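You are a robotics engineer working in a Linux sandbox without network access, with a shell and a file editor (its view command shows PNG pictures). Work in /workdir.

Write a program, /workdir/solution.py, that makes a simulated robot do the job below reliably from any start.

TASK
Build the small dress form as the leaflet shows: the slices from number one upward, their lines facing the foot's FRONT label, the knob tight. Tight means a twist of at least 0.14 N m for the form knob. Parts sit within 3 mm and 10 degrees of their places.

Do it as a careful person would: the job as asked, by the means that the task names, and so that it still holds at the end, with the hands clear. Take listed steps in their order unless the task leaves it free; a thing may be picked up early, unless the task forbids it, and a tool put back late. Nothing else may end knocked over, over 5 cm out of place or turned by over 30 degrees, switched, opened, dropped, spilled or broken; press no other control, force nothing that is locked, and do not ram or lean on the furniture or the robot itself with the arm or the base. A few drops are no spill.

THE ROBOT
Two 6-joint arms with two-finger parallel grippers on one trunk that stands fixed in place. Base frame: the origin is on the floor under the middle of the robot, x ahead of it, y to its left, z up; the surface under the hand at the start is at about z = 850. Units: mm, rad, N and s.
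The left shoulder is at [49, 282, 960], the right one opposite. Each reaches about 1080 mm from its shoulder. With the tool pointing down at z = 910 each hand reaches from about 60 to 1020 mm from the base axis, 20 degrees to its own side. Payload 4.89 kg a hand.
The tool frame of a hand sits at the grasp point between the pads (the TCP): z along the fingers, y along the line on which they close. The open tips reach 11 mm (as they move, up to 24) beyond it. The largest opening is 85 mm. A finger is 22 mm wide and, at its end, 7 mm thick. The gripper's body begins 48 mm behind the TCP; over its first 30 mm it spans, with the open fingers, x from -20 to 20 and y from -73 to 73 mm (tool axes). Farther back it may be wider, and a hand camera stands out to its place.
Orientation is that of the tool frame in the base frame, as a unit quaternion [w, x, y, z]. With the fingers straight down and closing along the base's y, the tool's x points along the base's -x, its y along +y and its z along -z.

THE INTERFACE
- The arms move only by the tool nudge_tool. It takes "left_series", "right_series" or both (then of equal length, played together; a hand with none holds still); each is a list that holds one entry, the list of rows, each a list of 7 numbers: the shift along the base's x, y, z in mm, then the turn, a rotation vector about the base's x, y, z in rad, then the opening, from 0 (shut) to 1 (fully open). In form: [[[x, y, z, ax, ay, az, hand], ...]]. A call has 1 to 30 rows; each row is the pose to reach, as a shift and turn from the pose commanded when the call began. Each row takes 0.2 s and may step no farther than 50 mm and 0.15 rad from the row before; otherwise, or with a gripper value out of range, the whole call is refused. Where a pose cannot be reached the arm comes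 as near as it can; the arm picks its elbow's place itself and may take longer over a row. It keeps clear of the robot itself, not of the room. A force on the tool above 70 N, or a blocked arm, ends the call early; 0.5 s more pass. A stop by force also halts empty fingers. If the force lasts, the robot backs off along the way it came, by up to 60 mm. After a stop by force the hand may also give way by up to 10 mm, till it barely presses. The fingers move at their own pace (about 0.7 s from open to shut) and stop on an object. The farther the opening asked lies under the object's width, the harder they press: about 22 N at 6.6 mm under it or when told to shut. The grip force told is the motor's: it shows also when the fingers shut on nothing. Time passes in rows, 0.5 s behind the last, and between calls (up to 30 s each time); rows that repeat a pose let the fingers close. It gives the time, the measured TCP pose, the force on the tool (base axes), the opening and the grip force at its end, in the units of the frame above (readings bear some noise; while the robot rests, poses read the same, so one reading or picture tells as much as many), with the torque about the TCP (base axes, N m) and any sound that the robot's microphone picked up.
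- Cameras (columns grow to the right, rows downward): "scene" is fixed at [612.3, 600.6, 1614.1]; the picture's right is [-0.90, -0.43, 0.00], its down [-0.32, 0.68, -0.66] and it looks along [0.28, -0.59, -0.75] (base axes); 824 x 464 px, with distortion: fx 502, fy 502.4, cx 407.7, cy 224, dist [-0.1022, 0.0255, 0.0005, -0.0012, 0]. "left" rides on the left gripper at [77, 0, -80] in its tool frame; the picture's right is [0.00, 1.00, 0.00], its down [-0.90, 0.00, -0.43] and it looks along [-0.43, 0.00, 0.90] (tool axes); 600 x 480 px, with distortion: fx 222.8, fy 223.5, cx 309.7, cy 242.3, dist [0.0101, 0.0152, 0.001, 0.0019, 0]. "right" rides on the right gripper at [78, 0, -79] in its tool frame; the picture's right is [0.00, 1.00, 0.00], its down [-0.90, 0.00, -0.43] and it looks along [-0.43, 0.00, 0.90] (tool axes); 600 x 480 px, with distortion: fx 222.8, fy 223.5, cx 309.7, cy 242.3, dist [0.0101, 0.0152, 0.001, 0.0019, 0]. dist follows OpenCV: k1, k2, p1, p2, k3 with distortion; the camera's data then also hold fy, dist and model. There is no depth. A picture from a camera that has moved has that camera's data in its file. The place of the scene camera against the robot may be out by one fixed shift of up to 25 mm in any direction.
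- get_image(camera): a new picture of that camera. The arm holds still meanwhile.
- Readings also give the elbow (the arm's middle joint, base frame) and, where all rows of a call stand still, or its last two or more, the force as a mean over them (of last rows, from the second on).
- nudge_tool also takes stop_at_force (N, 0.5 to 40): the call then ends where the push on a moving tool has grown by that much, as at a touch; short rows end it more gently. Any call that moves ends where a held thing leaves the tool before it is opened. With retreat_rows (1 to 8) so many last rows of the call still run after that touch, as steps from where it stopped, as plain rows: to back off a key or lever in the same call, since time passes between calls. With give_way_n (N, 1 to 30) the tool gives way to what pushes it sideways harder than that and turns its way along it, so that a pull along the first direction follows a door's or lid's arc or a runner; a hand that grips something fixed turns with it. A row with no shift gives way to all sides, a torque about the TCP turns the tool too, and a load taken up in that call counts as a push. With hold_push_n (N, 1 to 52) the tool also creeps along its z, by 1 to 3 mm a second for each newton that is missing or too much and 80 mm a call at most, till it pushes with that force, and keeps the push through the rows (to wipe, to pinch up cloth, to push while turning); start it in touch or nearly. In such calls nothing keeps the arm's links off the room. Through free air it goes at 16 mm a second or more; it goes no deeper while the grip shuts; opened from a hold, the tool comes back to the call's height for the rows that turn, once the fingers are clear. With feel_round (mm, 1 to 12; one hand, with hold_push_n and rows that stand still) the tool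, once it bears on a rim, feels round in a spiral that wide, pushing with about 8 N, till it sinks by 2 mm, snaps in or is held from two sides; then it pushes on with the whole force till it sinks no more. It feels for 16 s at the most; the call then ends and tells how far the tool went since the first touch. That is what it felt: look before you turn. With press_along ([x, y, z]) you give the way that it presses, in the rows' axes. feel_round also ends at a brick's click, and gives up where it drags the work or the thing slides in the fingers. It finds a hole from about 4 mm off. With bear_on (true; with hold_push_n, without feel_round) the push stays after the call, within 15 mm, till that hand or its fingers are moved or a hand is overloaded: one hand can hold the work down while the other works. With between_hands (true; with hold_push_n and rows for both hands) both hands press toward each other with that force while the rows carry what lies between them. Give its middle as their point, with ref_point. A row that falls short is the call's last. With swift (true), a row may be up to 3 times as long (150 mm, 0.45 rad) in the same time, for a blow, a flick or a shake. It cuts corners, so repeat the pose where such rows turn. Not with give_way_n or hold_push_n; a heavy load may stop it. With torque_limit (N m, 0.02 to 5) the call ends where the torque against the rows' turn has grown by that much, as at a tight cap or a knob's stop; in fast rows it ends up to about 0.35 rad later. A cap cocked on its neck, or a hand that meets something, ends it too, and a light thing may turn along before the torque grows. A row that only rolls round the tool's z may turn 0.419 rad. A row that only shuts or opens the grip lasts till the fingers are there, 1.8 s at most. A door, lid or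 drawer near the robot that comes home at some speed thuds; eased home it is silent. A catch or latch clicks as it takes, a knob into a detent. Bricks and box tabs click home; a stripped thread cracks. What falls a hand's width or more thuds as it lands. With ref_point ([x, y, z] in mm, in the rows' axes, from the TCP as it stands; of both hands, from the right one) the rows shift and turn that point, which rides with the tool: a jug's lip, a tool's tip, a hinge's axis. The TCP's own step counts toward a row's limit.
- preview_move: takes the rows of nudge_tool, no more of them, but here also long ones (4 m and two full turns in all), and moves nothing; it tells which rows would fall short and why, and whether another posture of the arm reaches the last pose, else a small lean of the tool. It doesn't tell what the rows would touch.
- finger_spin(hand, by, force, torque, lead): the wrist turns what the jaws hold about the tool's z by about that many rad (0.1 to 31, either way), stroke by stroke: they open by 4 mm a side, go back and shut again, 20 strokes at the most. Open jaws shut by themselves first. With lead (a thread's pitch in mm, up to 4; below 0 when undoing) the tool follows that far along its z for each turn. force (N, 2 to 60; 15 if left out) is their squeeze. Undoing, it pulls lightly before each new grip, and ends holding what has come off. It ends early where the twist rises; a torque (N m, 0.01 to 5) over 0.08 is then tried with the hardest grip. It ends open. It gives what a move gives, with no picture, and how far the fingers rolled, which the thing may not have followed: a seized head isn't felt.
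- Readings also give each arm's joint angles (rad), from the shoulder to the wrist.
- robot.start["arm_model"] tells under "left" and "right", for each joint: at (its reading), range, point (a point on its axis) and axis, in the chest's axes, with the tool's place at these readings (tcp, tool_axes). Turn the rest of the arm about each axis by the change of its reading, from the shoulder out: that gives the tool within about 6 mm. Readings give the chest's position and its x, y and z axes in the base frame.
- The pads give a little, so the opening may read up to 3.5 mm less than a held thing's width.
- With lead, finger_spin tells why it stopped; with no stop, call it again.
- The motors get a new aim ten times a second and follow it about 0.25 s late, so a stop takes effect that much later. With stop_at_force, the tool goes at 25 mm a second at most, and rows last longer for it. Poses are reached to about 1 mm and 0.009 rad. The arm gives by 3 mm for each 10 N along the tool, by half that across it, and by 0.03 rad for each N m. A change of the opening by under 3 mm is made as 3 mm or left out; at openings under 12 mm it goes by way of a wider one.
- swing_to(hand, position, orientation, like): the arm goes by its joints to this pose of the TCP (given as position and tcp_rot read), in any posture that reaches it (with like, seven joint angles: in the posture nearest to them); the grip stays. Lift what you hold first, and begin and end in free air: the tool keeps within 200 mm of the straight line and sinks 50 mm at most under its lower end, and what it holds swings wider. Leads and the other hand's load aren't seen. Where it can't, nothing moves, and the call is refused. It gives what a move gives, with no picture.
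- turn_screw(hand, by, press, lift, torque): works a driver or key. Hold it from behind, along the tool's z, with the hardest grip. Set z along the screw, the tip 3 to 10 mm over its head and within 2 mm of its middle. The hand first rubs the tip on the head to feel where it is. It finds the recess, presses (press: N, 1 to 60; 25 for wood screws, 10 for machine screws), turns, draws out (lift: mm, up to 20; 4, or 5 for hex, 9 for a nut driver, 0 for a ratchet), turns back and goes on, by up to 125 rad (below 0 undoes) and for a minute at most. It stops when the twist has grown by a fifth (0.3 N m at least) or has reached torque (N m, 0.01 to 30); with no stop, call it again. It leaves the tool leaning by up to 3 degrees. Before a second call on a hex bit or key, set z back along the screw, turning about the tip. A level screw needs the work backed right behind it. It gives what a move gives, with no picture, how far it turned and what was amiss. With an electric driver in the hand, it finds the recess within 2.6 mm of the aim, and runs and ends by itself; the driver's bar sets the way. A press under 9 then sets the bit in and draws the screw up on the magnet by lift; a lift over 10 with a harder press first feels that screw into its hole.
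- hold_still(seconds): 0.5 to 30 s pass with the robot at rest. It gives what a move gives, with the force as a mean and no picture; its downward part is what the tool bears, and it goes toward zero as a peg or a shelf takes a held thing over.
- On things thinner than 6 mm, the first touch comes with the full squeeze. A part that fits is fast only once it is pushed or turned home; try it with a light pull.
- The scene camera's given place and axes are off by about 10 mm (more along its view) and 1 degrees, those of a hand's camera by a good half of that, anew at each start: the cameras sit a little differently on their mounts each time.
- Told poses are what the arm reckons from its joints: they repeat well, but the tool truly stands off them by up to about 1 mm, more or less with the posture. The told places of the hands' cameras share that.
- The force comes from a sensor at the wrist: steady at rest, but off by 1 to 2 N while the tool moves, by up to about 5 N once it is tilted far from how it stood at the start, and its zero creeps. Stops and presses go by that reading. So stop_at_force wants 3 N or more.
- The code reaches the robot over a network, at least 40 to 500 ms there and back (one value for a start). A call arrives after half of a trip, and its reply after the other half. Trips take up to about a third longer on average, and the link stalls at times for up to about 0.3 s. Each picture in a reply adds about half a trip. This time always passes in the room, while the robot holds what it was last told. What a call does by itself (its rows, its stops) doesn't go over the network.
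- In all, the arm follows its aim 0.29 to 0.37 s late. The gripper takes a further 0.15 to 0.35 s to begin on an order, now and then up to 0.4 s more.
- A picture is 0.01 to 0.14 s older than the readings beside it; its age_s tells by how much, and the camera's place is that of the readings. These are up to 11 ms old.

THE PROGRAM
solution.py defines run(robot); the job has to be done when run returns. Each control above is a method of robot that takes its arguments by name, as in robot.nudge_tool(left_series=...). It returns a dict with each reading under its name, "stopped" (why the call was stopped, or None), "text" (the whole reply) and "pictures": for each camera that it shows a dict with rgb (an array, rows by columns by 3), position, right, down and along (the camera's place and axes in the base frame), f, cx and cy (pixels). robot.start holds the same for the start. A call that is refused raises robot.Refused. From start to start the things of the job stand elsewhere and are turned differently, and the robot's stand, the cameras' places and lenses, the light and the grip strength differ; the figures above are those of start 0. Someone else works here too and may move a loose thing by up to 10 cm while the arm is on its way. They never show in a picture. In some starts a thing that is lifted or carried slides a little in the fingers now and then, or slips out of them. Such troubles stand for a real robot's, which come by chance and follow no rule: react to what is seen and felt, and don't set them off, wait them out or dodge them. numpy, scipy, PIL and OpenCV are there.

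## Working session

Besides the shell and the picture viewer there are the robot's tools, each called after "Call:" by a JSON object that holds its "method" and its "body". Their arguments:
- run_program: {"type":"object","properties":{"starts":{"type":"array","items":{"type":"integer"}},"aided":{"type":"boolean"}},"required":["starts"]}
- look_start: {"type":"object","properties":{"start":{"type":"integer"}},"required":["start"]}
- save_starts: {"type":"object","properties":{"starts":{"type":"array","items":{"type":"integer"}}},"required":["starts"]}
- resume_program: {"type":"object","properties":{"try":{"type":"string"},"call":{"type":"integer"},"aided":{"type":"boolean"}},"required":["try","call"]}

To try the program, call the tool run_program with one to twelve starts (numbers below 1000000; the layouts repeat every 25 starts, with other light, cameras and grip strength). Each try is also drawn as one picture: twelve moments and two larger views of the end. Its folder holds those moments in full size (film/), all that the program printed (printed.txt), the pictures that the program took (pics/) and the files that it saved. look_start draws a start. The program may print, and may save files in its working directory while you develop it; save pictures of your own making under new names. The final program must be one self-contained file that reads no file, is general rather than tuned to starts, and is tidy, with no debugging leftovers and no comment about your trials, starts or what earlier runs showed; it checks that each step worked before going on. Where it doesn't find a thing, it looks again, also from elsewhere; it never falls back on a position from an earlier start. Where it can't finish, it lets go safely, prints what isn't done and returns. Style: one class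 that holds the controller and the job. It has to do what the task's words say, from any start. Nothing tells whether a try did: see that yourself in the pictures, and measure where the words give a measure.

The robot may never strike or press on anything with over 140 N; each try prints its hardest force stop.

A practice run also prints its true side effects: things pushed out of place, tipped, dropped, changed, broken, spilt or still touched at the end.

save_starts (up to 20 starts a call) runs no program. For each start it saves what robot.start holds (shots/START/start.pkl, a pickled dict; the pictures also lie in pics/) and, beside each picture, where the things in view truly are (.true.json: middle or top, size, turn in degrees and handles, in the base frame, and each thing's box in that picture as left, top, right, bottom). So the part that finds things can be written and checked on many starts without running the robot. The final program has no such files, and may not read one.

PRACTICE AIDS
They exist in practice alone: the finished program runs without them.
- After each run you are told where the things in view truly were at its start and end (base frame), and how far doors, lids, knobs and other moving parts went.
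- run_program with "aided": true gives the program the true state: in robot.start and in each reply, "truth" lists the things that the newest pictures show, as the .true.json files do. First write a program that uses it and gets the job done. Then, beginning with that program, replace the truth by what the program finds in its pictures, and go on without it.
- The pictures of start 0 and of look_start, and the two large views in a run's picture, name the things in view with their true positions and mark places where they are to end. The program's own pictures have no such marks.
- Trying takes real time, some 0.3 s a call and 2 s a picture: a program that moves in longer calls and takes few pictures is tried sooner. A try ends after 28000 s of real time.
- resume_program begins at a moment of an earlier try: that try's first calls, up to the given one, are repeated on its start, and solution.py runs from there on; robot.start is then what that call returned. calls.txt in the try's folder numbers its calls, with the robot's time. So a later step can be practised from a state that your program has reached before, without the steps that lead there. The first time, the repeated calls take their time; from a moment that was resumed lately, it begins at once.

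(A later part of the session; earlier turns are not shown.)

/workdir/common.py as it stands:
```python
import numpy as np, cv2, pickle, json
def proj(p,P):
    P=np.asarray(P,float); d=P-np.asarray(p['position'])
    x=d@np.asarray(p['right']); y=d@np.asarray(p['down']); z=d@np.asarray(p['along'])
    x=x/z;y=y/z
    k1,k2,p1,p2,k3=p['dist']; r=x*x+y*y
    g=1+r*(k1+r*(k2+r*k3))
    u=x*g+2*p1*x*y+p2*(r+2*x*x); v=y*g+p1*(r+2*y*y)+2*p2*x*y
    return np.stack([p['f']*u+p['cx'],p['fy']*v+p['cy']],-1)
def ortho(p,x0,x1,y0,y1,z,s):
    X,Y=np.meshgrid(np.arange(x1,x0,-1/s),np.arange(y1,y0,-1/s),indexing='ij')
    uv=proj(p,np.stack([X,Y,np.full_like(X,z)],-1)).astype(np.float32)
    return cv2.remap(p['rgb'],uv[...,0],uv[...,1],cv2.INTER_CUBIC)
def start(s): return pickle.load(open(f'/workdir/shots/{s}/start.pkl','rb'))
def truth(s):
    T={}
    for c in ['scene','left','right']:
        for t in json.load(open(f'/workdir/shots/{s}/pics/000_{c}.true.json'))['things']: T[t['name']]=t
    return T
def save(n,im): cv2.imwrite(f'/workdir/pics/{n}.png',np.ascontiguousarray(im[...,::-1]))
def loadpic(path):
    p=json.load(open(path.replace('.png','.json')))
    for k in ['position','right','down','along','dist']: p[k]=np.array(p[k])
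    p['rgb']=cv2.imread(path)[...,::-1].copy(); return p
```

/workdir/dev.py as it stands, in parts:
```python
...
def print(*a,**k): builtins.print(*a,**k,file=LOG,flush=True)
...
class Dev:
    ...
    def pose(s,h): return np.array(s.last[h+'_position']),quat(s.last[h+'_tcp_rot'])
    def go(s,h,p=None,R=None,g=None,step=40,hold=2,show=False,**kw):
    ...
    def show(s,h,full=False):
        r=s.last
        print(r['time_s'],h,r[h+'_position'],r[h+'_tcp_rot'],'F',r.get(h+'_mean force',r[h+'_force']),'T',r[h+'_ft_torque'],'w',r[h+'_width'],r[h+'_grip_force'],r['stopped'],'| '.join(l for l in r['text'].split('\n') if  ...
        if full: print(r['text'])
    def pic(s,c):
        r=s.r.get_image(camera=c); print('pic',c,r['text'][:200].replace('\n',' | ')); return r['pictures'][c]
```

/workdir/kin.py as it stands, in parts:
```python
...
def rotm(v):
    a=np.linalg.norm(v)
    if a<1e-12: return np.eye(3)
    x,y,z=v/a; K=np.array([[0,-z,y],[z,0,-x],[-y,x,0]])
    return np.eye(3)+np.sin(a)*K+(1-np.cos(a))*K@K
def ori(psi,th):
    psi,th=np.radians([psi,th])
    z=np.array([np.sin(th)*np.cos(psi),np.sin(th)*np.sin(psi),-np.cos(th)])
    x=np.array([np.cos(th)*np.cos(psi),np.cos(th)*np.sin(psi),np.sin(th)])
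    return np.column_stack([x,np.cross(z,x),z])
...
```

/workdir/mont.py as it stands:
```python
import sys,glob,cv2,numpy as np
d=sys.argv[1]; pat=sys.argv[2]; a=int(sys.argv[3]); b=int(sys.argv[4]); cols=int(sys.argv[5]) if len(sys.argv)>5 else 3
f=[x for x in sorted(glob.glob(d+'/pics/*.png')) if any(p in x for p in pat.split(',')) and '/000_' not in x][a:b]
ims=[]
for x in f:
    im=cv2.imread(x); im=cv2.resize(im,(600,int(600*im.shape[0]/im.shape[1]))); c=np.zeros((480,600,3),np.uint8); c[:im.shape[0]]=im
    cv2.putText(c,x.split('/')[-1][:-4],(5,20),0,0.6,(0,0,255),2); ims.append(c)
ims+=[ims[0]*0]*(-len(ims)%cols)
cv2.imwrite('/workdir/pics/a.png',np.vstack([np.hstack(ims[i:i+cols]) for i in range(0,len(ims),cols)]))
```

View /workdir/pics/a.png

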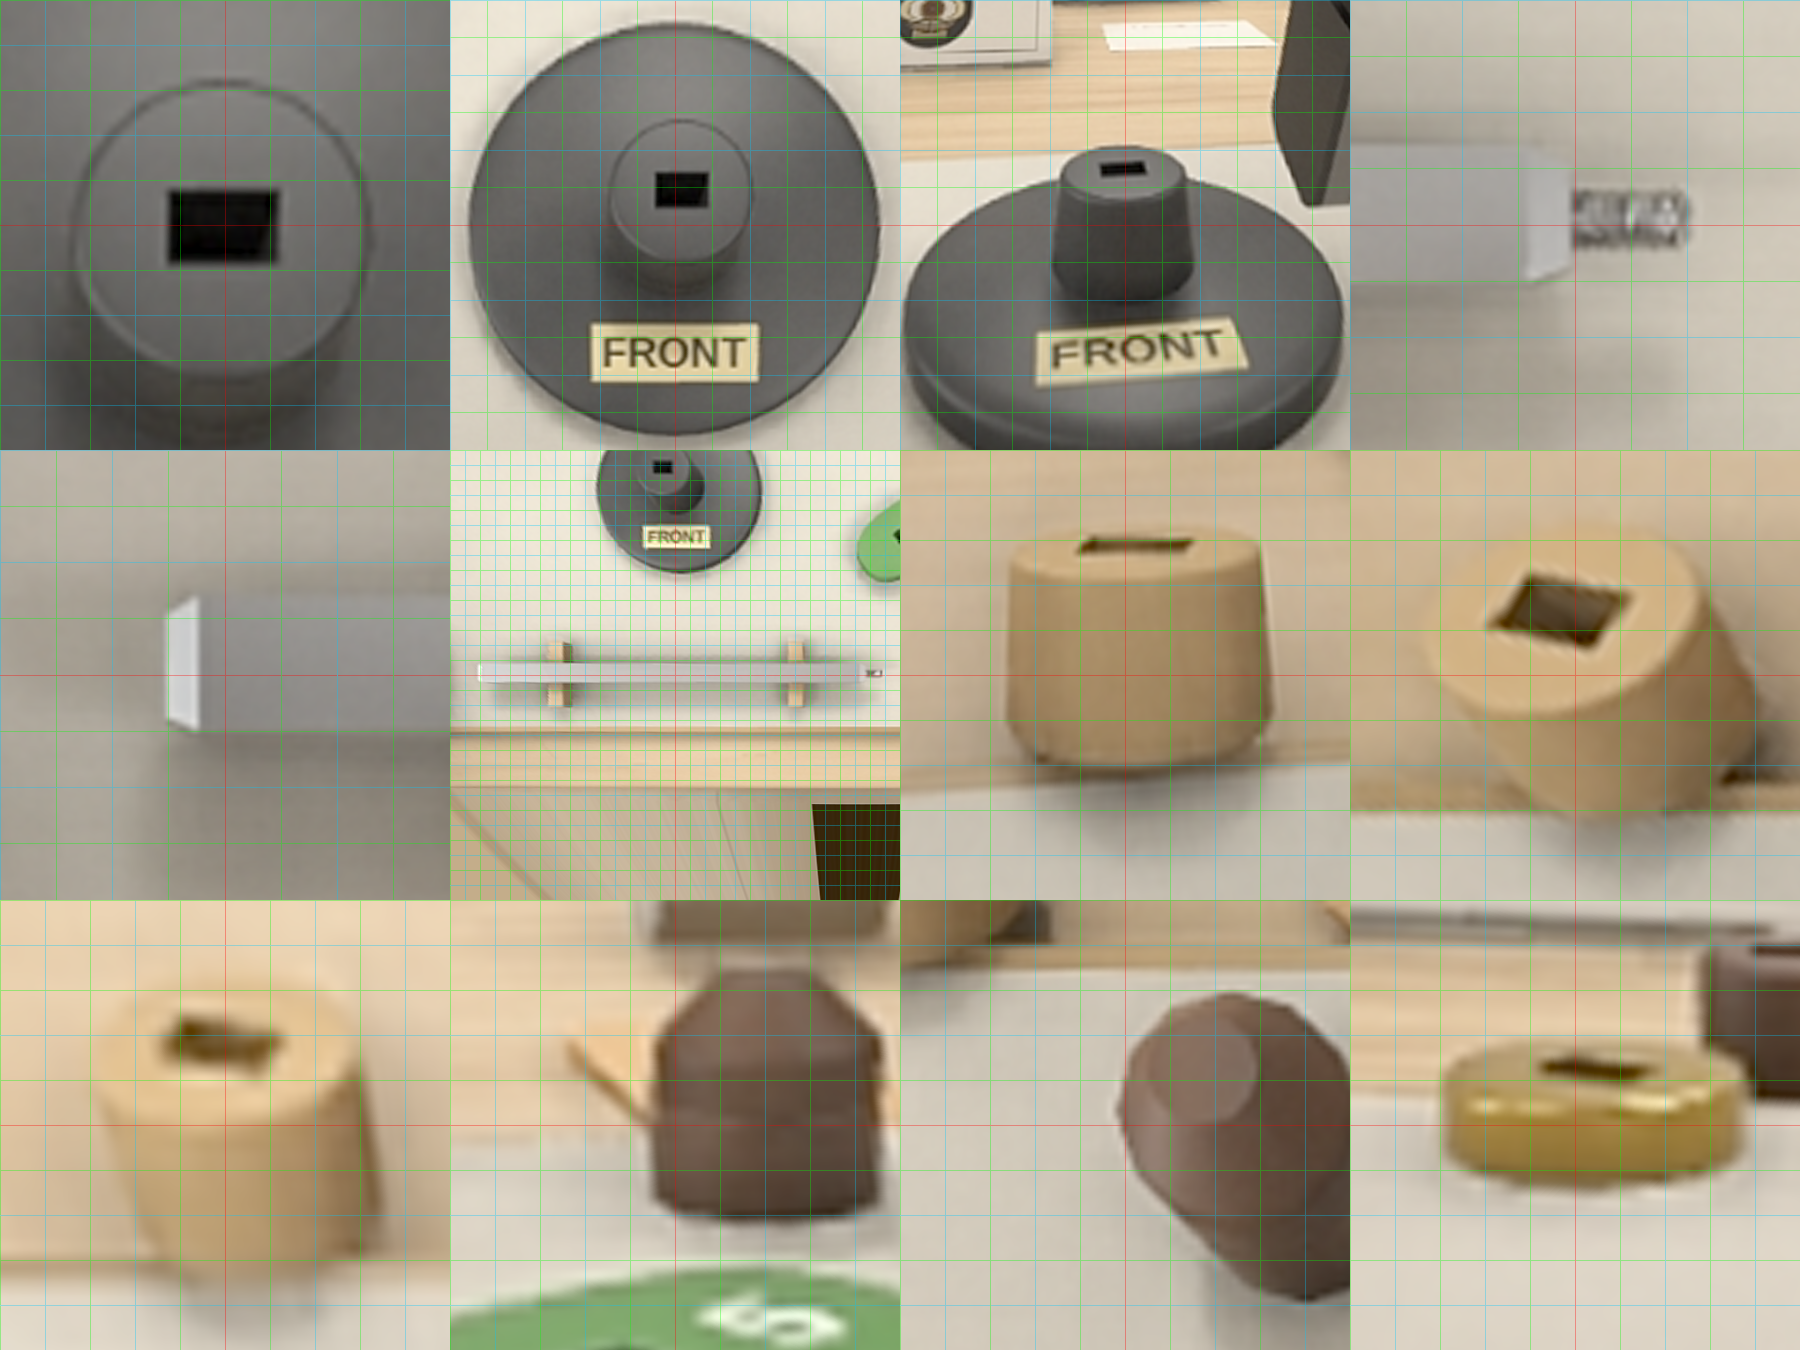

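```bash
cd /workdir; cat >> dev.py <<'E'
def tip(w): return 11+0.93*(np.sqrt(57.15**2-(w/2-4.9)**2)-43.0)
Z=np.array([0,0,1.])
E
cat > e1.py <<'E'
def run(robot):
    d=Dev(robot); h='right'
    d.go('left',[450,400,1150])
    R=ori(90,30); c=np.array([729.5,-81.5,875.5]); p=c-16.7*R[:,2]
    d.go(h,p+100*Z,R,g=0.35); d.pic(h)
    d.go(h,p+20*Z,R); d.go(h,p,R,step=10)
    d.go(h,p,R,g=0,hold=4); d.go(h,p+40*Z,R,step=15); d.last=robot.hold_still(seconds=1); d.show(h); d.pic(h)
    d.go(h,p+200*Z,R)
    R2=ori(180,-60); S=np.array([855.7,-81.5,893.8])
    p2=S+127*Z-16.7*R2[:,2]
    d.go(h,p2+60*Z,R2); d.go(h,p2+8*Z,R2,step=20); d.pic(h)
    d.go('left',[760,200,1050],ori(-90,20)); d.go('left',[855,20,930],ori(-90,55)); d.pic('left'); d.pic('scene')
    d.last=robot.hold_still(seconds=1); d.show(h)
    d.go(h,p2-8*Z,R2,step=2,stop_at_force=5); d.pic('left')
    d.go(h,p2-35*Z,R2,step=3,stop_at_force=8); d.pic('left')
    d.last=robot.hold_still(seconds=1); d.show(h)
    d.go(h,p2-40*Z,R2,step=2,stop_at_force=20); d.pic('left')
    d.last=robot.hold_still(seconds=1); d.show(h)
    d.go(h,g=0.5,hold=4); d.pic('left')
    d.go(h,d.pose(h)[0]-80*R2[:,2]); d.pic(h)
    d.go('left',[855,20,1150],ori(-90,55)); d.pic('left')
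    d.go('left',[700,250,1150],ori(-90,25)); d.go('left',[450,400,1150],ori(180,0))
    d.go(h,[750,-250,1100],ori(150,0))
    R=ori(90,55); f=np.array([0,1.,0])
    hole=np.array([820.7,-339.4,872.5]); off=np.array([0.85,-8,8.9])
    d.go(h,hole+off+60*Z,R,g=68/85); d.pic(h)
    d.go(h,hole+off+15*Z,R);d.go(h,hole+off,R,step=5,stop_at_force=5); d.pic(h)
    d.go(h,hole+off,R,g=0,hold=4); d.pic(h); d.go(h,hole+off+60*Z,R,step=15); d.pic(h)
    top=np.array([855.7,-81.5,1131+13])
    d.go(h,top+off-90*f+4*Z,R); d.pic(h)
    d.go(h,top+off-60*f+4*Z,R); d.pic(h)
    d.go(h,top+off+4*Z,R,step=20); d.pic(h)
    d.go(h,top+off-9*Z,R,step=2,stop_at_force=4); d.pic(h)
    d.go(h,top+off-25*Z,R,step=2,stop_at_force=6); d.pic(h)
    d.last=robot.hold_still(seconds=1); d.show(h)
E
cat kin.py dev.py e1.py > solution.py
```

```text
(no output)
```

Call:
{"method": "run_program", "body": {"starts": [1]}}

```text
start 1: the program ran to its end; ended at 81 s after 55 calls; force stops 0; side effects: form black is still touched; picture: runs/008_start1/film.png
truly, at the start (base frame, mm): form pole middle [729.0, -86.0, 875.0], turned 0.0 degrees; form stem middle [989.0, 68.0, 860.0], turned -81.0 degrees; hem plate middle [721.0, 107.0, 864.0], turned -1.0 degrees; black cork slice middle [821.0, -338.0, 865.0], turned -90.0 degrees; purple cork slice middle [911.0, 178.0, 865.0], turned -90.0 degrees; blue cork slice middle [822.0, -454.0, 865.0], turned -90.0 degrees; teal cork slice middle [926.0, 296.0, 865.0], turned 28.0 degrees; green cork slice middle [821.0, -233.0, 865.0], turned -54.0 degrees; yellow cork slice middle [730.0, 178.0, 865.0], turned -90.0 degrees; orange cork slice middle [748.0, -429.0, 865.0], turned 75.0 degrees; red cork slice middle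 [730.0, 294.0, 865.0], turned -90.0 degrees; pink cork slice middle [903.0, -454.0, 865.0], turned -90.0 degrees; beige cork slice middle [817.0, 178.0, 865.0], turned -90.0 degrees; grey cork slice middle [732.0, -338.0, 865.0], turned -90.0 degrees; cream cork slice middle [834.0, 290.0, 865.0], turned -74.0 degrees; white cork slice middle [903.0, -368.0, 865.0], turned 35.0 degrees
truly, at the end (base frame, mm): form pole middle [852.0, -57.0, 1006.0], turned 88.0 degrees; form stem middle [989.0, 68.0, 860.0], turned -81.0 degrees; hem plate middle [721.0, 107.0, 864.0], turned -1.0 degrees; black cork slice middle [856.0, -81.0, 1134.0], turned -90.0 degrees; purple cork slice middle [911.0, 178.0, 865.0], turned -90.0 degrees; blue cork slice middle [822.0, -454.0, 865.0], turned -90.0 degrees; teal cork slice middle [926.0, 296.0, 865.0], turned 28.0 degrees; green cork slice middle [821.0, -233.0, 865.0], turned -54.0 degrees; yellow cork slice middle [730.0, 178.0, 865.0], turned -90.0 degrees; orange cork slice middle [748.0, -429.0, 865.0], turned 75.0 degrees; red cork slice middle [730.0, 294.0, 865.0], turned -90.0 degrees; pink cork slice middle [903.0, -454.0, 865.0], turned -90.0 degrees; beige cork slice middle [817.0, 178.0, 865.0], turned -90.0 degrees; grey cork slice middle [732.0, -338.0, 865.0], turned -90.0 degrees; cream cork slice middle [834.0, 290.0, 865.0], turned -74.0 degrees; white cork slice middle [903.0, -368.0, 865.0], turned 35.0 degrees
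```

```bash
cd /workdir; d=$(ls -d runs/* | tail -1); echo $d; grep -v ^pic $d/log.txt | cut -c1-175; python3 mont.py $d left,right 2 17 5; python3 -c "
import cv2; im=cv2.imread('pics/a.png'); cv2.imwrite('pics/a.png',cv2.resize(im,None,fx=0.66,fy=0.66,interpolation=cv2.INTER_AREA))"
```

```text
runs/008_start1
2.4 left [450.2, 399.7, 1150.0] [0.0, 0.0, 1.0, 0.0] F [-1.03, 0.59, -0.21] T [0.02, -0.06, 0.01] w 85.0 0.0 None 
6.0 right [729.3, -89.4, 989.8] [-0.185, 0.683, 0.683, 0.181] F [-1.11, 0.03, 1.4] T [-0.09, -0.19, -0.13] w 30.4 0.0 None 
7.7 right [729.7, -90.5, 909.8] [-0.182, 0.682, 0.684, 0.185] F [-0.84, 0.33, 0.76] T [-0.15, -0.16, -0.12] w 30.4 0.2 None 
9.2 right [729.4, -89.6, 890.0] [-0.182, 0.682, 0.684, 0.185] F [-1.58, 0.38, 1.25] T [-0.18, -0.23, -0.14] w 30.4 0.1 None 
11.0 right [729.4, -89.6, 890.1] [-0.185, 0.683, 0.683, 0.181] F [-1.96, -0.01, 1.86] T [-0.14, -0.22, -0.14] w 11.9 30.4 None 
12.8 right [729.5, -90.1, 929.7] [-0.185, 0.683, 0.683, 0.181] F [-1.72, 0.28, -0.25] T [-0.09, -0.2, -0.14] w 11.9 30.9 None 
14.4 right [729.5, -90.0, 929.6] [-0.184, 0.683, 0.683, 0.182] F [-1.6, 0.23, -0.43] T [-0.06, -0.2, -0.15] w 11.9 30.2 None 
16.7 right [729.5, -90.1, 1090.9] [-0.181, 0.685, 0.681, 0.186] F [-1.82, -0.2, 0.25] T [0.02, -0.24, -0.18] w 11.9 30.8 None 
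20.9 right [840.7, -81.9, 1088.1] [0.502, 0.001, 0.865, -0.001] F [0.76, -1.79, 0.36] T [0.05, 0.1, 0.12] w 11.9 31.0 None 
22.6 right [841.5, -80.9, 1037.8] [0.502, 0.001, 0.865, -0.001] F [1.38, -1.84, -0.25] T [0.05, 0.22, 0.12] w 11.9 30.5 None 
26.3 left [760.0, 200.5, 1049.7] [0.123, 0.697, -0.696, 0.122] F [0.0, -0.5, 0.59] T [0.03, -0.08, 0.04] w 85.0 0.0 None 
28.7 left [855.0, 20.2, 930.1] [-0.326, -0.627, 0.627, -0.328] F [0.95, -1.5, 1.95] T [0.23, 0.04, -0.04] w 85.0 0.1 None 
30.6 right [841.6, -80.8, 1037.5] [0.502, 0.001, 0.865, -0.001] F [1.01, -1.93, -0.06] T [0.06, 0.18, 0.13] w 11.9 30.8 None 
33.5 right [842.0, -80.9, 1021.0] [0.499, -0.001, 0.867, 0.0] F [1.0, -2.28, 0.41] T [0.11, 0.19, 0.19] w 11.9 30.8 None 
36.1 right [841.1, -81.4, 1005.6] [0.501, -0.001, 0.865, 0.001] F [0.2, -2.0, 1.1] T [0.09, 0.05, 0.16] w 11.9 30.7 stopped in row 9 (right hand): the force on the tool change
37.8 right [841.4, -81.3, 1005.7] [0.499, -0.001, 0.866, 0.001] F [0.81, -1.83, 0.25] T [0.08, -0.11, 0.1] w 11.9 31.0 None 
40.2 right [841.3, -81.6, 1005.4] [0.504, 0.001, 0.863, 0.003] F [2.0, -0.5, 0.9] T [0.19, -0.06, 0.15] w 11.9 30.8 stopped in row 9 (right hand): the force on the tool change
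41.9 right [841.6, -81.5, 1005.4] [0.503, 0.001, 0.864, 0.002] F [2.06, -1.57, 1.88] T [0.09, -0.09, 0.16] w 11.9 30.8 None 
44.3 right [841.8, -81.6, 1004.3] [0.499, 0.001, 0.866, 0.002] F [1.34, -1.29, 0.83] T [0.01, 0.13, 0.05] w 43.0 0.2 None 
46.0 right [772.2, -82.1, 1044.5] [0.499, 0.001, 0.866, 0.002] F [0.63, -2.23, -0.2] T [0.08, 0.02, 0.1] w 43.0 0.1 None 
48.5 left [854.9, 20.0, 1149.8] [0.326, 0.627, -0.626, 0.328] F [0.55, -0.93, 1.64] T [0.18, 0.08, -0.12] w 85.0 0.1 None 
51.2 left [699.5, 250.0, 1150.4] [-0.155, -0.689, 0.692, -0.153] F [-0.61, 0.41, 0.21] T [0.08, 0.0, -0.01] w 85.0 0.0 None 
54.8 left [450.9, 400.1, 1149.4] [0.002, -0.003, 1.0, -0.001] F [-0.43, 0.2, -0.2] T [0.03, -0.06, 0.01] w 85.0 0.0 None 
57.8 right [750.1, -249.4, 1099.9] [-0.001, 0.255, 0.967, -0.001] F [-1.53, 0.12, 0.06] T [-0.05, -0.12, -0.01] w 43.0 0.1 None 
60.9 right [821.8, -347.8, 941.6] [-0.326, 0.629, 0.627, 0.325] F [-1.61, 0.93, 1.37] T [-0.23, -0.16, -0.26] w 67.9 0.1 None 
62.6 right [820.9, -347.2, 896.5] [-0.328, 0.627, 0.626, 0.327] F [-1.77, 0.71, 1.28] T [-0.28, -0.14, -0.23] w 67.9 0.0 None 
64.6 right [822.0, -347.0, 881.2] [-0.325, 0.628, 0.628, 0.325] F [-2.22, 1.0, 1.58] T [-0.31, -0.2, -0.29] w 67.9 0.3 None 
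67.2 right [821.9, -348.1, 881.2] [-0.328, 0.627, 0.626, 0.327] F [-1.66, 0.95, 1.6] T [-0.29, -0.15, -0.23] w 53.5 30.7 None 
69.5 right [820.9, -347.2, 941.6] [-0.328, 0.627, 0.626, 0.327] F [-1.96, 0.96, 0.39] T [-0.11, -0.15, -0.26] w 53.5 29.7 None 
72.2 right [856.6, -179.3, 1156.7] [-0.324, 0.627, 0.628, 0.328] F [-2.22, 0.85, 1.62] T [-0.22, -0.19, -0.31] w 53.5 30.5 None 
73.7 right [857.1, -149.5, 1156.8] [-0.325, 0.629, 0.627, 0.326] F [-2.05, 0.55, 1.17] T [-0.19, -0.16, -0.27] w 53.5 30.5 None 
75.8 right [856.6, -90.7, 1157.1] [-0.329, 0.625, 0.629, 0.325] F [-1.83, -1.11, 1.46] T [-0.29, -0.17, -0.25] w 53.5 30.9 None 
77.9 right [856.0, -89.6, 1151.6] [-0.328, 0.627, 0.626, 0.327] F [-2.7, -0.6, 1.7] T [-0.33, -0.23, -0.35] w 53.5 30.8 stopped in row 6 (right hand): the force on the tool ch
79.5 right [856.7, -90.0, 1150.4] [-0.329, 0.624, 0.627, 0.331] F [-1.6, -1.0, 1.0] T [-0.29, -0.12, -0.22] w 53.5 30.7 stopped in row 5 (right hand): the force on the tool ch
81.2 right [856.5, -89.5, 1150.9] [-0.325, 0.626, 0.628, 0.329] F [-1.95, -0.98, 1.61] T [-0.21, -0.16, -0.25] w 53.5 30.5 None 
```

View /workdir/pics/a.png

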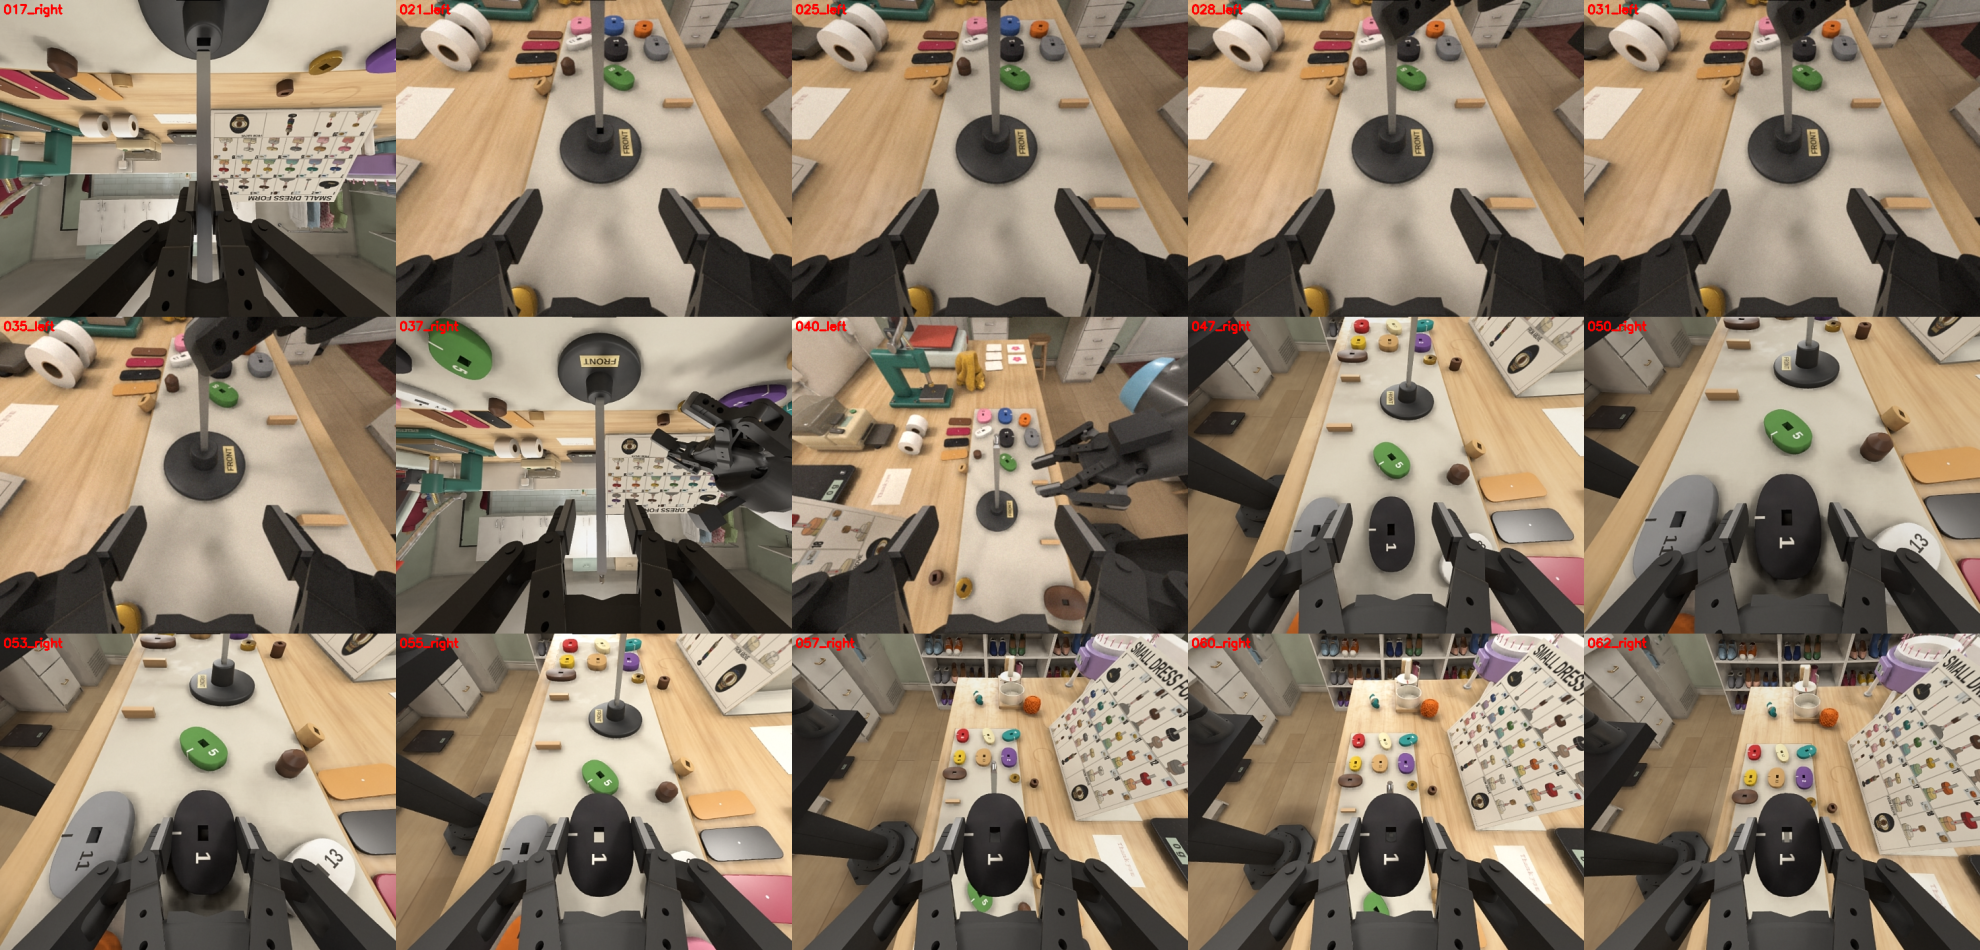

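```bash
cd /workdir; ls runs/008_start1/film; python3 -c "
from common import *
import glob
f=sorted(glob.glob('runs/008_start1/film/*')); 
im=cv2.imread('runs/008_start1/film.png'); print(im.shape)
h=im.shape[0]; cv2.imwrite('pics/a.png',im[int(h*0.55):])
a=[cv2.resize(loadpic(x)['rgb'][170:370,220:400],None,fx=2,fy=2,interpolation=cv2.INTER_CUBIC) for x in sorted(glob.glob('runs/008_start1/pics/*right.png'))[-5:]]
save('b',(255*(np.hstack(a)/255.)**0.7).astype(np.uint8))
"
```

```text
00_0s.png
01_6s.png
02_17s.png
03_23s.png
04_29s.png
05_36s.png
06_42s.png
07_55s.png
08_61s.png
09_67s.png
10_78s.png
11_81s.png
(1000, 1280, 3)
```

View /workdir/pics/a.png

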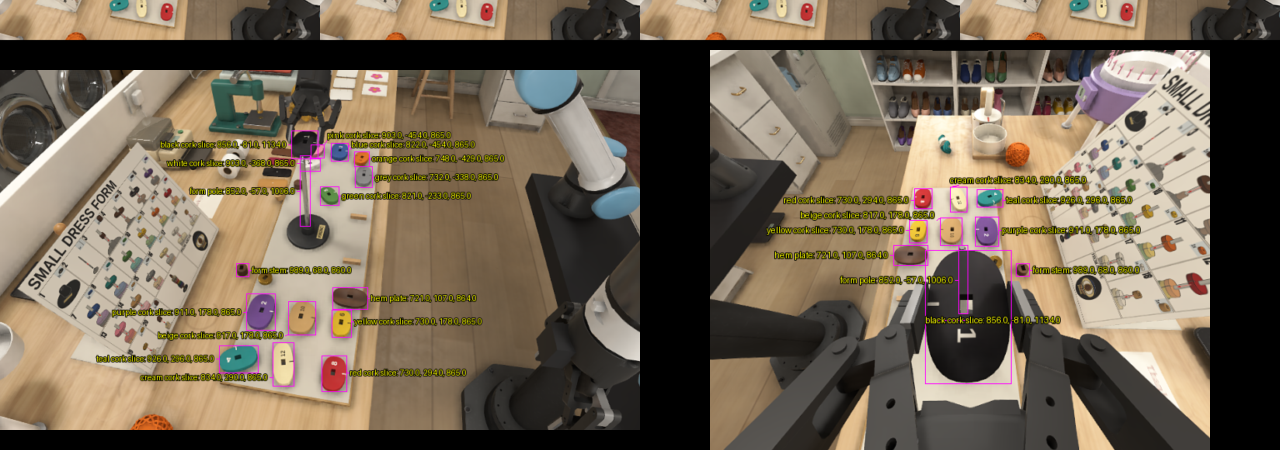

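View /workdir/pics/b.png

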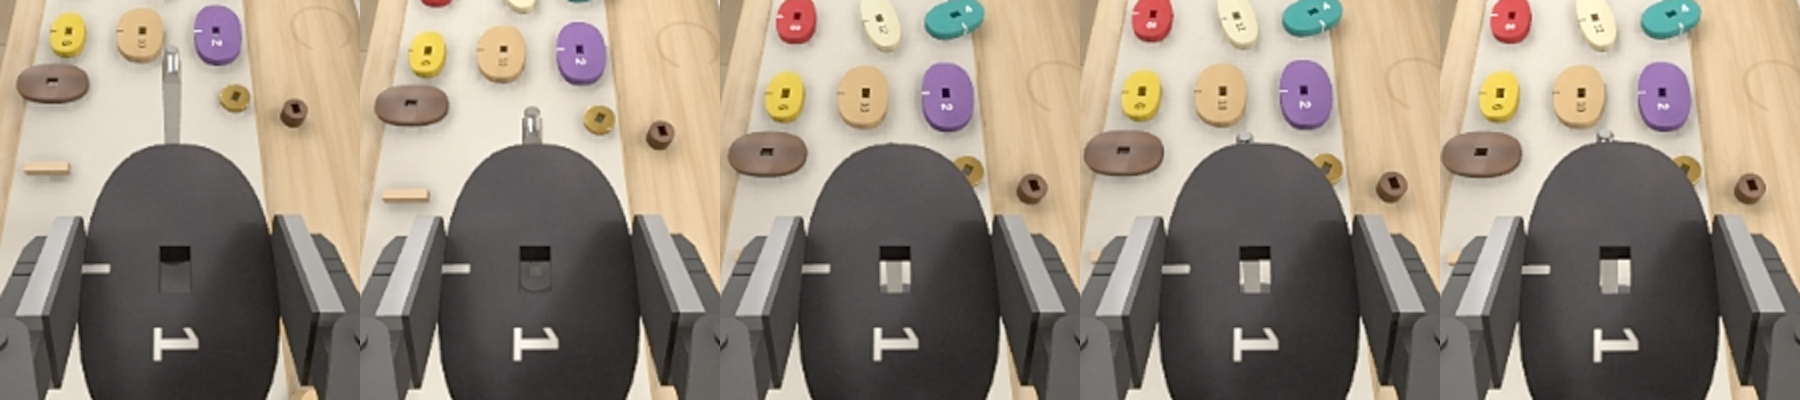

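```bash
cd /workdir; cat runs/008_start1/calls.txt | sed -n 28,36p | tr '\n' ';'
cat >> dev.py <<'E'
def arc(d,h,c,ang,dz=0,step=0.1,hold=2,**kw):
    p0,R0=d.pose(h); n=int(np.ceil(abs(ang)/step)); rows=[]
    for i in range(1,n+1):
        a=ang*i/n; rows.append([*(c+rotm(a*Z)@(p0-c)+dz*i/n*Z-p0),0,0,a,d.g[h]])
    d.last=d.r.nudge_tool(**{h+'_series':[(rows+[rows[-1]]*hold)[:30]]},**kw); d.show(h)
def still(d,h,t=1):
    d.last=d.r.hold_still(seconds=t); d.show(h)
E
cat > e2.py <<'E'
def run(robot):
    d=Dev(robot); h='right'
    d.go(h,[750,-250,1100],ori(150,0))
    R=ori(90,55); f=np.array([0,1.,0])
    hole=np.array([820.7,-339.4,872.5]); off=np.array([0.85,-8,8.9])
    d.go(h,hole+off+60*Z,R,g=68/85)
    d.go(h,hole+off+15*Z,R);d.go(h,hole+off,R,step=5)
    d.go(h,hole+off,R,g=0,hold=4); d.go(h,hole+off+60*Z,R,step=15)
    top=np.array([855.7,-81.5,1135+13])
    d.go(h,top+off-90*f+8*Z,R); d.pic(h)
    d.go(h,top+off+8*Z,R,step=20); d.pic(h)
    d.go(h,top+off-8*Z,R,step=2,stop_at_force=4); d.pic(h)
    d.go(h,top+off-30*Z,R,step=2,stop_at_force=6); d.pic(h)
    still(d,h)
    for dx,dy in [(1.5,0),(-1.5,0),(0,1.5),(0,-1.5),(0,0)]:
        d.go(h,top+off-30*Z+[dx,dy,0],R,hold=5)
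    for z in (80,130,180,230):
        d.go(h,top+off-z*Z,R,step=10,hold=5)
    d.go(h,top+off-246*Z,R,step=3,stop_at_force=5); d.pic(h)
    d.go(h,d.pose(h)[0]+30*Z,R,step=10,hold=5)
    c=np.array([855.7,-81.5,0])
    for a in (0.05,0.05,0.1,-0.1,-0.1,-0.1,0.1): arc(d,h,c,-a,step=0.02,hold=5)
    d.pic(h)
    p=d.pose(h)[0]
    for dx in (1,2,3,5,0): d.go(h,p+[dx,0,0],hold=5)
    d.pic(h)
    d.go(h,top+off-246*Z,R,step=3,stop_at_force=5)
    d.go(h,g=0.85,hold=4); d.go(h,d.pose(h)[0]-60*R[:,2]); d.pic(h)
    d.go(h,top+off-90*f+8*Z,R); d.pic(h)
    # knob
    d.go(h,[800,-300,1100],ori(180,0))
    R=ori(180,-40); k=np.array([918.6,-263.4,872.5+1]); p=k-15*R[:,2]
    d.go(h,p+60*Z,R,g=0.5); d.pic(h); d.go(h,p+15*Z,R); d.go(h,p+2*Z,R,step=4); d.go(h,p+2*Z,R,g=0,hold=4); d.go(h,p+60*Z,R,step=15); d.pic(h)
    t=np.array([855.7,-81.5,1135+16]); p=t-15*R[:,2]
    d.go(h,[800,-250,1170],R); d.go(h,p+12*Z,R,step=20); d.go(h,p+4*Z,R,step=4); d.pic(h)
    d.go('left',[700,200,1150],ori(-90,20)); d.go('left',[870,40,1090],ori(-100,55)); d.pic('left')
E
cat kin.py dev.py e2.py > solution.py
```

```text
28 44.4 s get_image;29 46.0 s nudge_tool;30 46.1 s get_image;31 48.5 s nudge_tool;32 48.6 s get_image;33 51.2 s nudge_tool;34 54.8 s nudge_tool;35 57.8 s nudge_tool;36 60.9 s nudge_tool;
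```

```bash
cd /workdir; ls; cat kin.py; cat dev.py; cat e2.py
```

```text
cal.pkl
common.py
dev.py
e1.py
e2.py
g1.py
geo.py
geo2.py
geo3.py
kin.py
mont.py
pics
runs
shots
solution.py
start0
tab.py
import numpy as np
from scipy.spatial.transform import Rotation as Rot
def rotm(v):
    a=np.linalg.norm(v)
    if a<1e-12: return np.eye(3)
    x,y,z=v/a; K=np.array([[0,-z,y],[z,0,-x],[-y,x,0]])
    return np.eye(3)+np.sin(a)*K+(1-np.cos(a))*K@K
def ori(psi,th):
    psi,th=np.radians([psi,th])
    z=np.array([np.sin(th)*np.cos(psi),np.sin(th)*np.sin(psi),-np.cos(th)])
    x=np.array([np.cos(th)*np.cos(psi),np.cos(th)*np.sin(psi),np.sin(th)])
    return np.column_stack([x,np.cross(z,x),z])
J=[0,1,3,4,5,6]
class Arm:
    def __init__(s,st,h):
        m=st['arm_model'][h]; c=np.array(st['chest position'])
        s.at=np.array(m['at'])[J]; s.rng=np.array(m['range'])[J]; s.pt=np.array(m['point'])[J]+c
        s.ax=np.array(m['axis'])[J]; s.ax/=np.linalg.norm(s.ax,axis=1)[:,None]
        s.tcp=np.array(m['tcp'])+c; s.R=np.array(m['tool_axes']).T
    def fk(s,q):
        R=np.eye(3);t=np.zeros(3);P=[];A=[]
        for i in range(6):
            P.append(R@s.pt[i]+t);A.append(R@s.ax[i])
            Ri=rotm(s.ax[i]*(q[i]-s.at[i])); t=t+R@(s.pt[i]-Ri@s.pt[i]); R=R@Ri
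        return R@s.tcp+t,R@s.R,np.array(P),np.array(A)
    def ik(s,p,R,q):
        q=np.array(q,float)
        for it in range(60):
            p0,R0,P,A=s.fk(q)
            e=np.r_[p-p0,300*Rot.from_matrix(R@R0.T).as_rotvec()]
            if np.abs(e).max()<0.2: return q
            Jm=np.vstack([np.cross(A,p0-P).T,300*A.T])
            d=np.linalg.solve(Jm.T@Jm+25*np.eye(6),Jm.T@e); d*=min(1,0.3/np.abs(d).max())
            q+=d; q[2]=max(q[2],0.1)
        return None
LOG=open("log.txt","w")
import builtins
def print(*a,**k): builtins.print(*a,**k,file=LOG,flush=True)
def quat(q): return Rot.from_quat([q[1],q[2],q[3],q[0]]).as_matrix()
def rvec(R): return Rot.from_matrix(R).as_rotvec()
class Dev:
    def __init__(s,robot):
        s.r=robot; s.last=robot.start; s.g={h:min(1,s.last[h+'_width']/85) for h in ('left','right')}
    def pose(s,h): return np.array(s.last[h+'_position']),quat(s.last[h+'_tcp_rot'])
    def go(s,h,p=None,R=None,g=None,step=40,hold=2,show=False,**kw):
        p0,R0=s.pose(h); p=p0 if p is None else np.array(p,float); R=R0 if R is None else R
        if g is not None: s.g[h]=g
        rv=rvec(R@R0.T)
        n=int(max(1,np.ceil(np.linalg.norm(p-p0)/step),np.ceil(np.linalg.norm(rv)/0.14)))
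        rows=[[*((p-p0)*(i+1)/n),*(rv*(i+1)/n),s.g[h]] for i in range(n)]
        rows+= [rows[-1]]*hold
        r=s.last=s.r.nudge_tool(**{h+'_series':[rows[:30]]},**kw)
        s.show(h,show); return r
    def show(s,h,full=False):
        r=s.last
        print(r['time_s'],h,r[h+'_position'],r[h+'_tcp_rot'],'F',r.get(h+'_mean force',r[h+'_force']),'T',r[h+'_ft_torque'],'w',r[h+'_width'],r[h+'_grip_force'],r['stopped'],'| '.join(l for l in r['text'].split('\n') if not l.startswith(('left_','right_','time_s','chest')) and 'joints allow' not in l))
        if full: print(r['text'])
    def pic(s,c):
        r=s.r.get_image(camera=c); print('pic',c,r['text'][:200].replace('\n',' | ')); return r['pictures'][c]
def tip(w): return 11+0.93*(np.sqrt(57.15**2-(w/2-4.9)**2)-43.0)
Z=np.array([0,0,1.])
def arc(d,h,c,ang,dz=0,step=0.1,hold=2,**kw):
    p0,R0=d.pose(h); n=int(np.ceil(abs(ang)/step)); rows=[]
    for i in range(1,n+1):
        a=ang*i/n; rows.append([*(c+rotm(a*Z)@(p0-c)+dz*i/n*Z-p0),0,0,a,d.g[h]])
    d.last=d.r.nudge_tool(**{h+'_series':[(rows+[rows[-1]]*hold)[:30]]},**kw); d.show(h)
def still(d,h,t=1):
    d.last=d.r.hold_still(seconds=t); d.show(h)
def run(robot):
    d=Dev(robot); h='right'
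    d.go(h,[750,-250,1100],ori(150,0))
    R=ori(90,55); f=np.array([0,1.,0])
    hole=np.array([820.7,-339.4,872.5]); off=np.array([0.85,-8,8.9])
    d.go(h,hole+off+60*Z,R,g=68/85)
    d.go(h,hole+off+15*Z,R);d.go(h,hole+off,R,step=5)
    d.go(h,hole+off,R,g=0,hold=4); d.go(h,hole+off+60*Z,R,step=15)
    top=np.array([855.7,-81.5,1135+13])
    d.go(h,top+off-90*f+8*Z,R); d.pic(h)
    d.go(h,top+off+8*Z,R,step=20); d.pic(h)
    d.go(h,top+off-8*Z,R,step=2,stop_at_force=4); d.pic(h)
    d.go(h,top+off-30*Z,R,step=2,stop_at_force=6); d.pic(h)
    still(d,h)
    for dx,dy in [(1.5,0),(-1.5,0),(0,1.5),(0,-1.5),(0,0)]:
        d.go(h,top+off-30*Z+[dx,dy,0],R,hold=5)
    for z in (80,130,180,230):
        d.go(h,top+off-z*Z,R,step=10,hold=5)
    d.go(h,top+off-246*Z,R,step=3,stop_at_force=5); d.pic(h)
    d.go(h,d.pose(h)[0]+30*Z,R,step=10,hold=5)
    c=np.array([855.7,-81.5,0])
    for a in (0.05,0.05,0.1,-0.1,-0.1,-0.1,0.1): arc(d,h,c,-a,step=0.02,hold=5)
    d.pic(h)
    p=d.pose(h)[0]
    for dx in (1,2,3,5,0): d.go(h,p+[dx,0,0],hold=5)
    d.pic(h)
    d.go(h,top+off-246*Z,R,step=3,stop_at_force=5)
    d.go(h,g=0.85,hold=4); d.go(h,d.pose(h)[0]-60*R[:,2]); d.pic(h)
    d.go(h,top+off-90*f+8*Z,R); d.pic(h)
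    # knob
    d.go(h,[800,-300,1100],ori(180,0))
    R=ori(180,-40); k=np.array([918.6,-263.4,872.5+1]); p=k-15*R[:,2]
    d.go(h,p+60*Z,R,g=0.5); d.pic(h); d.go(h,p+15*Z,R); d.go(h,p+2*Z,R,step=4); d.go(h,p+2*Z,R,g=0,hold=4); d.go(h,p+60*Z,R,step=15); d.pic(h)
    t=np.array([855.7,-81.5,1135+16]); p=t-15*R[:,2]
    d.go(h,[800,-250,1170],R); d.go(h,p+12*Z,R,step=20); d.go(h,p+4*Z,R,step=4); d.pic(h)
    d.go('left',[700,200,1150],ori(-90,20)); d.go('left',[870,40,1090],ori(-100,55)); d.pic('left')
```

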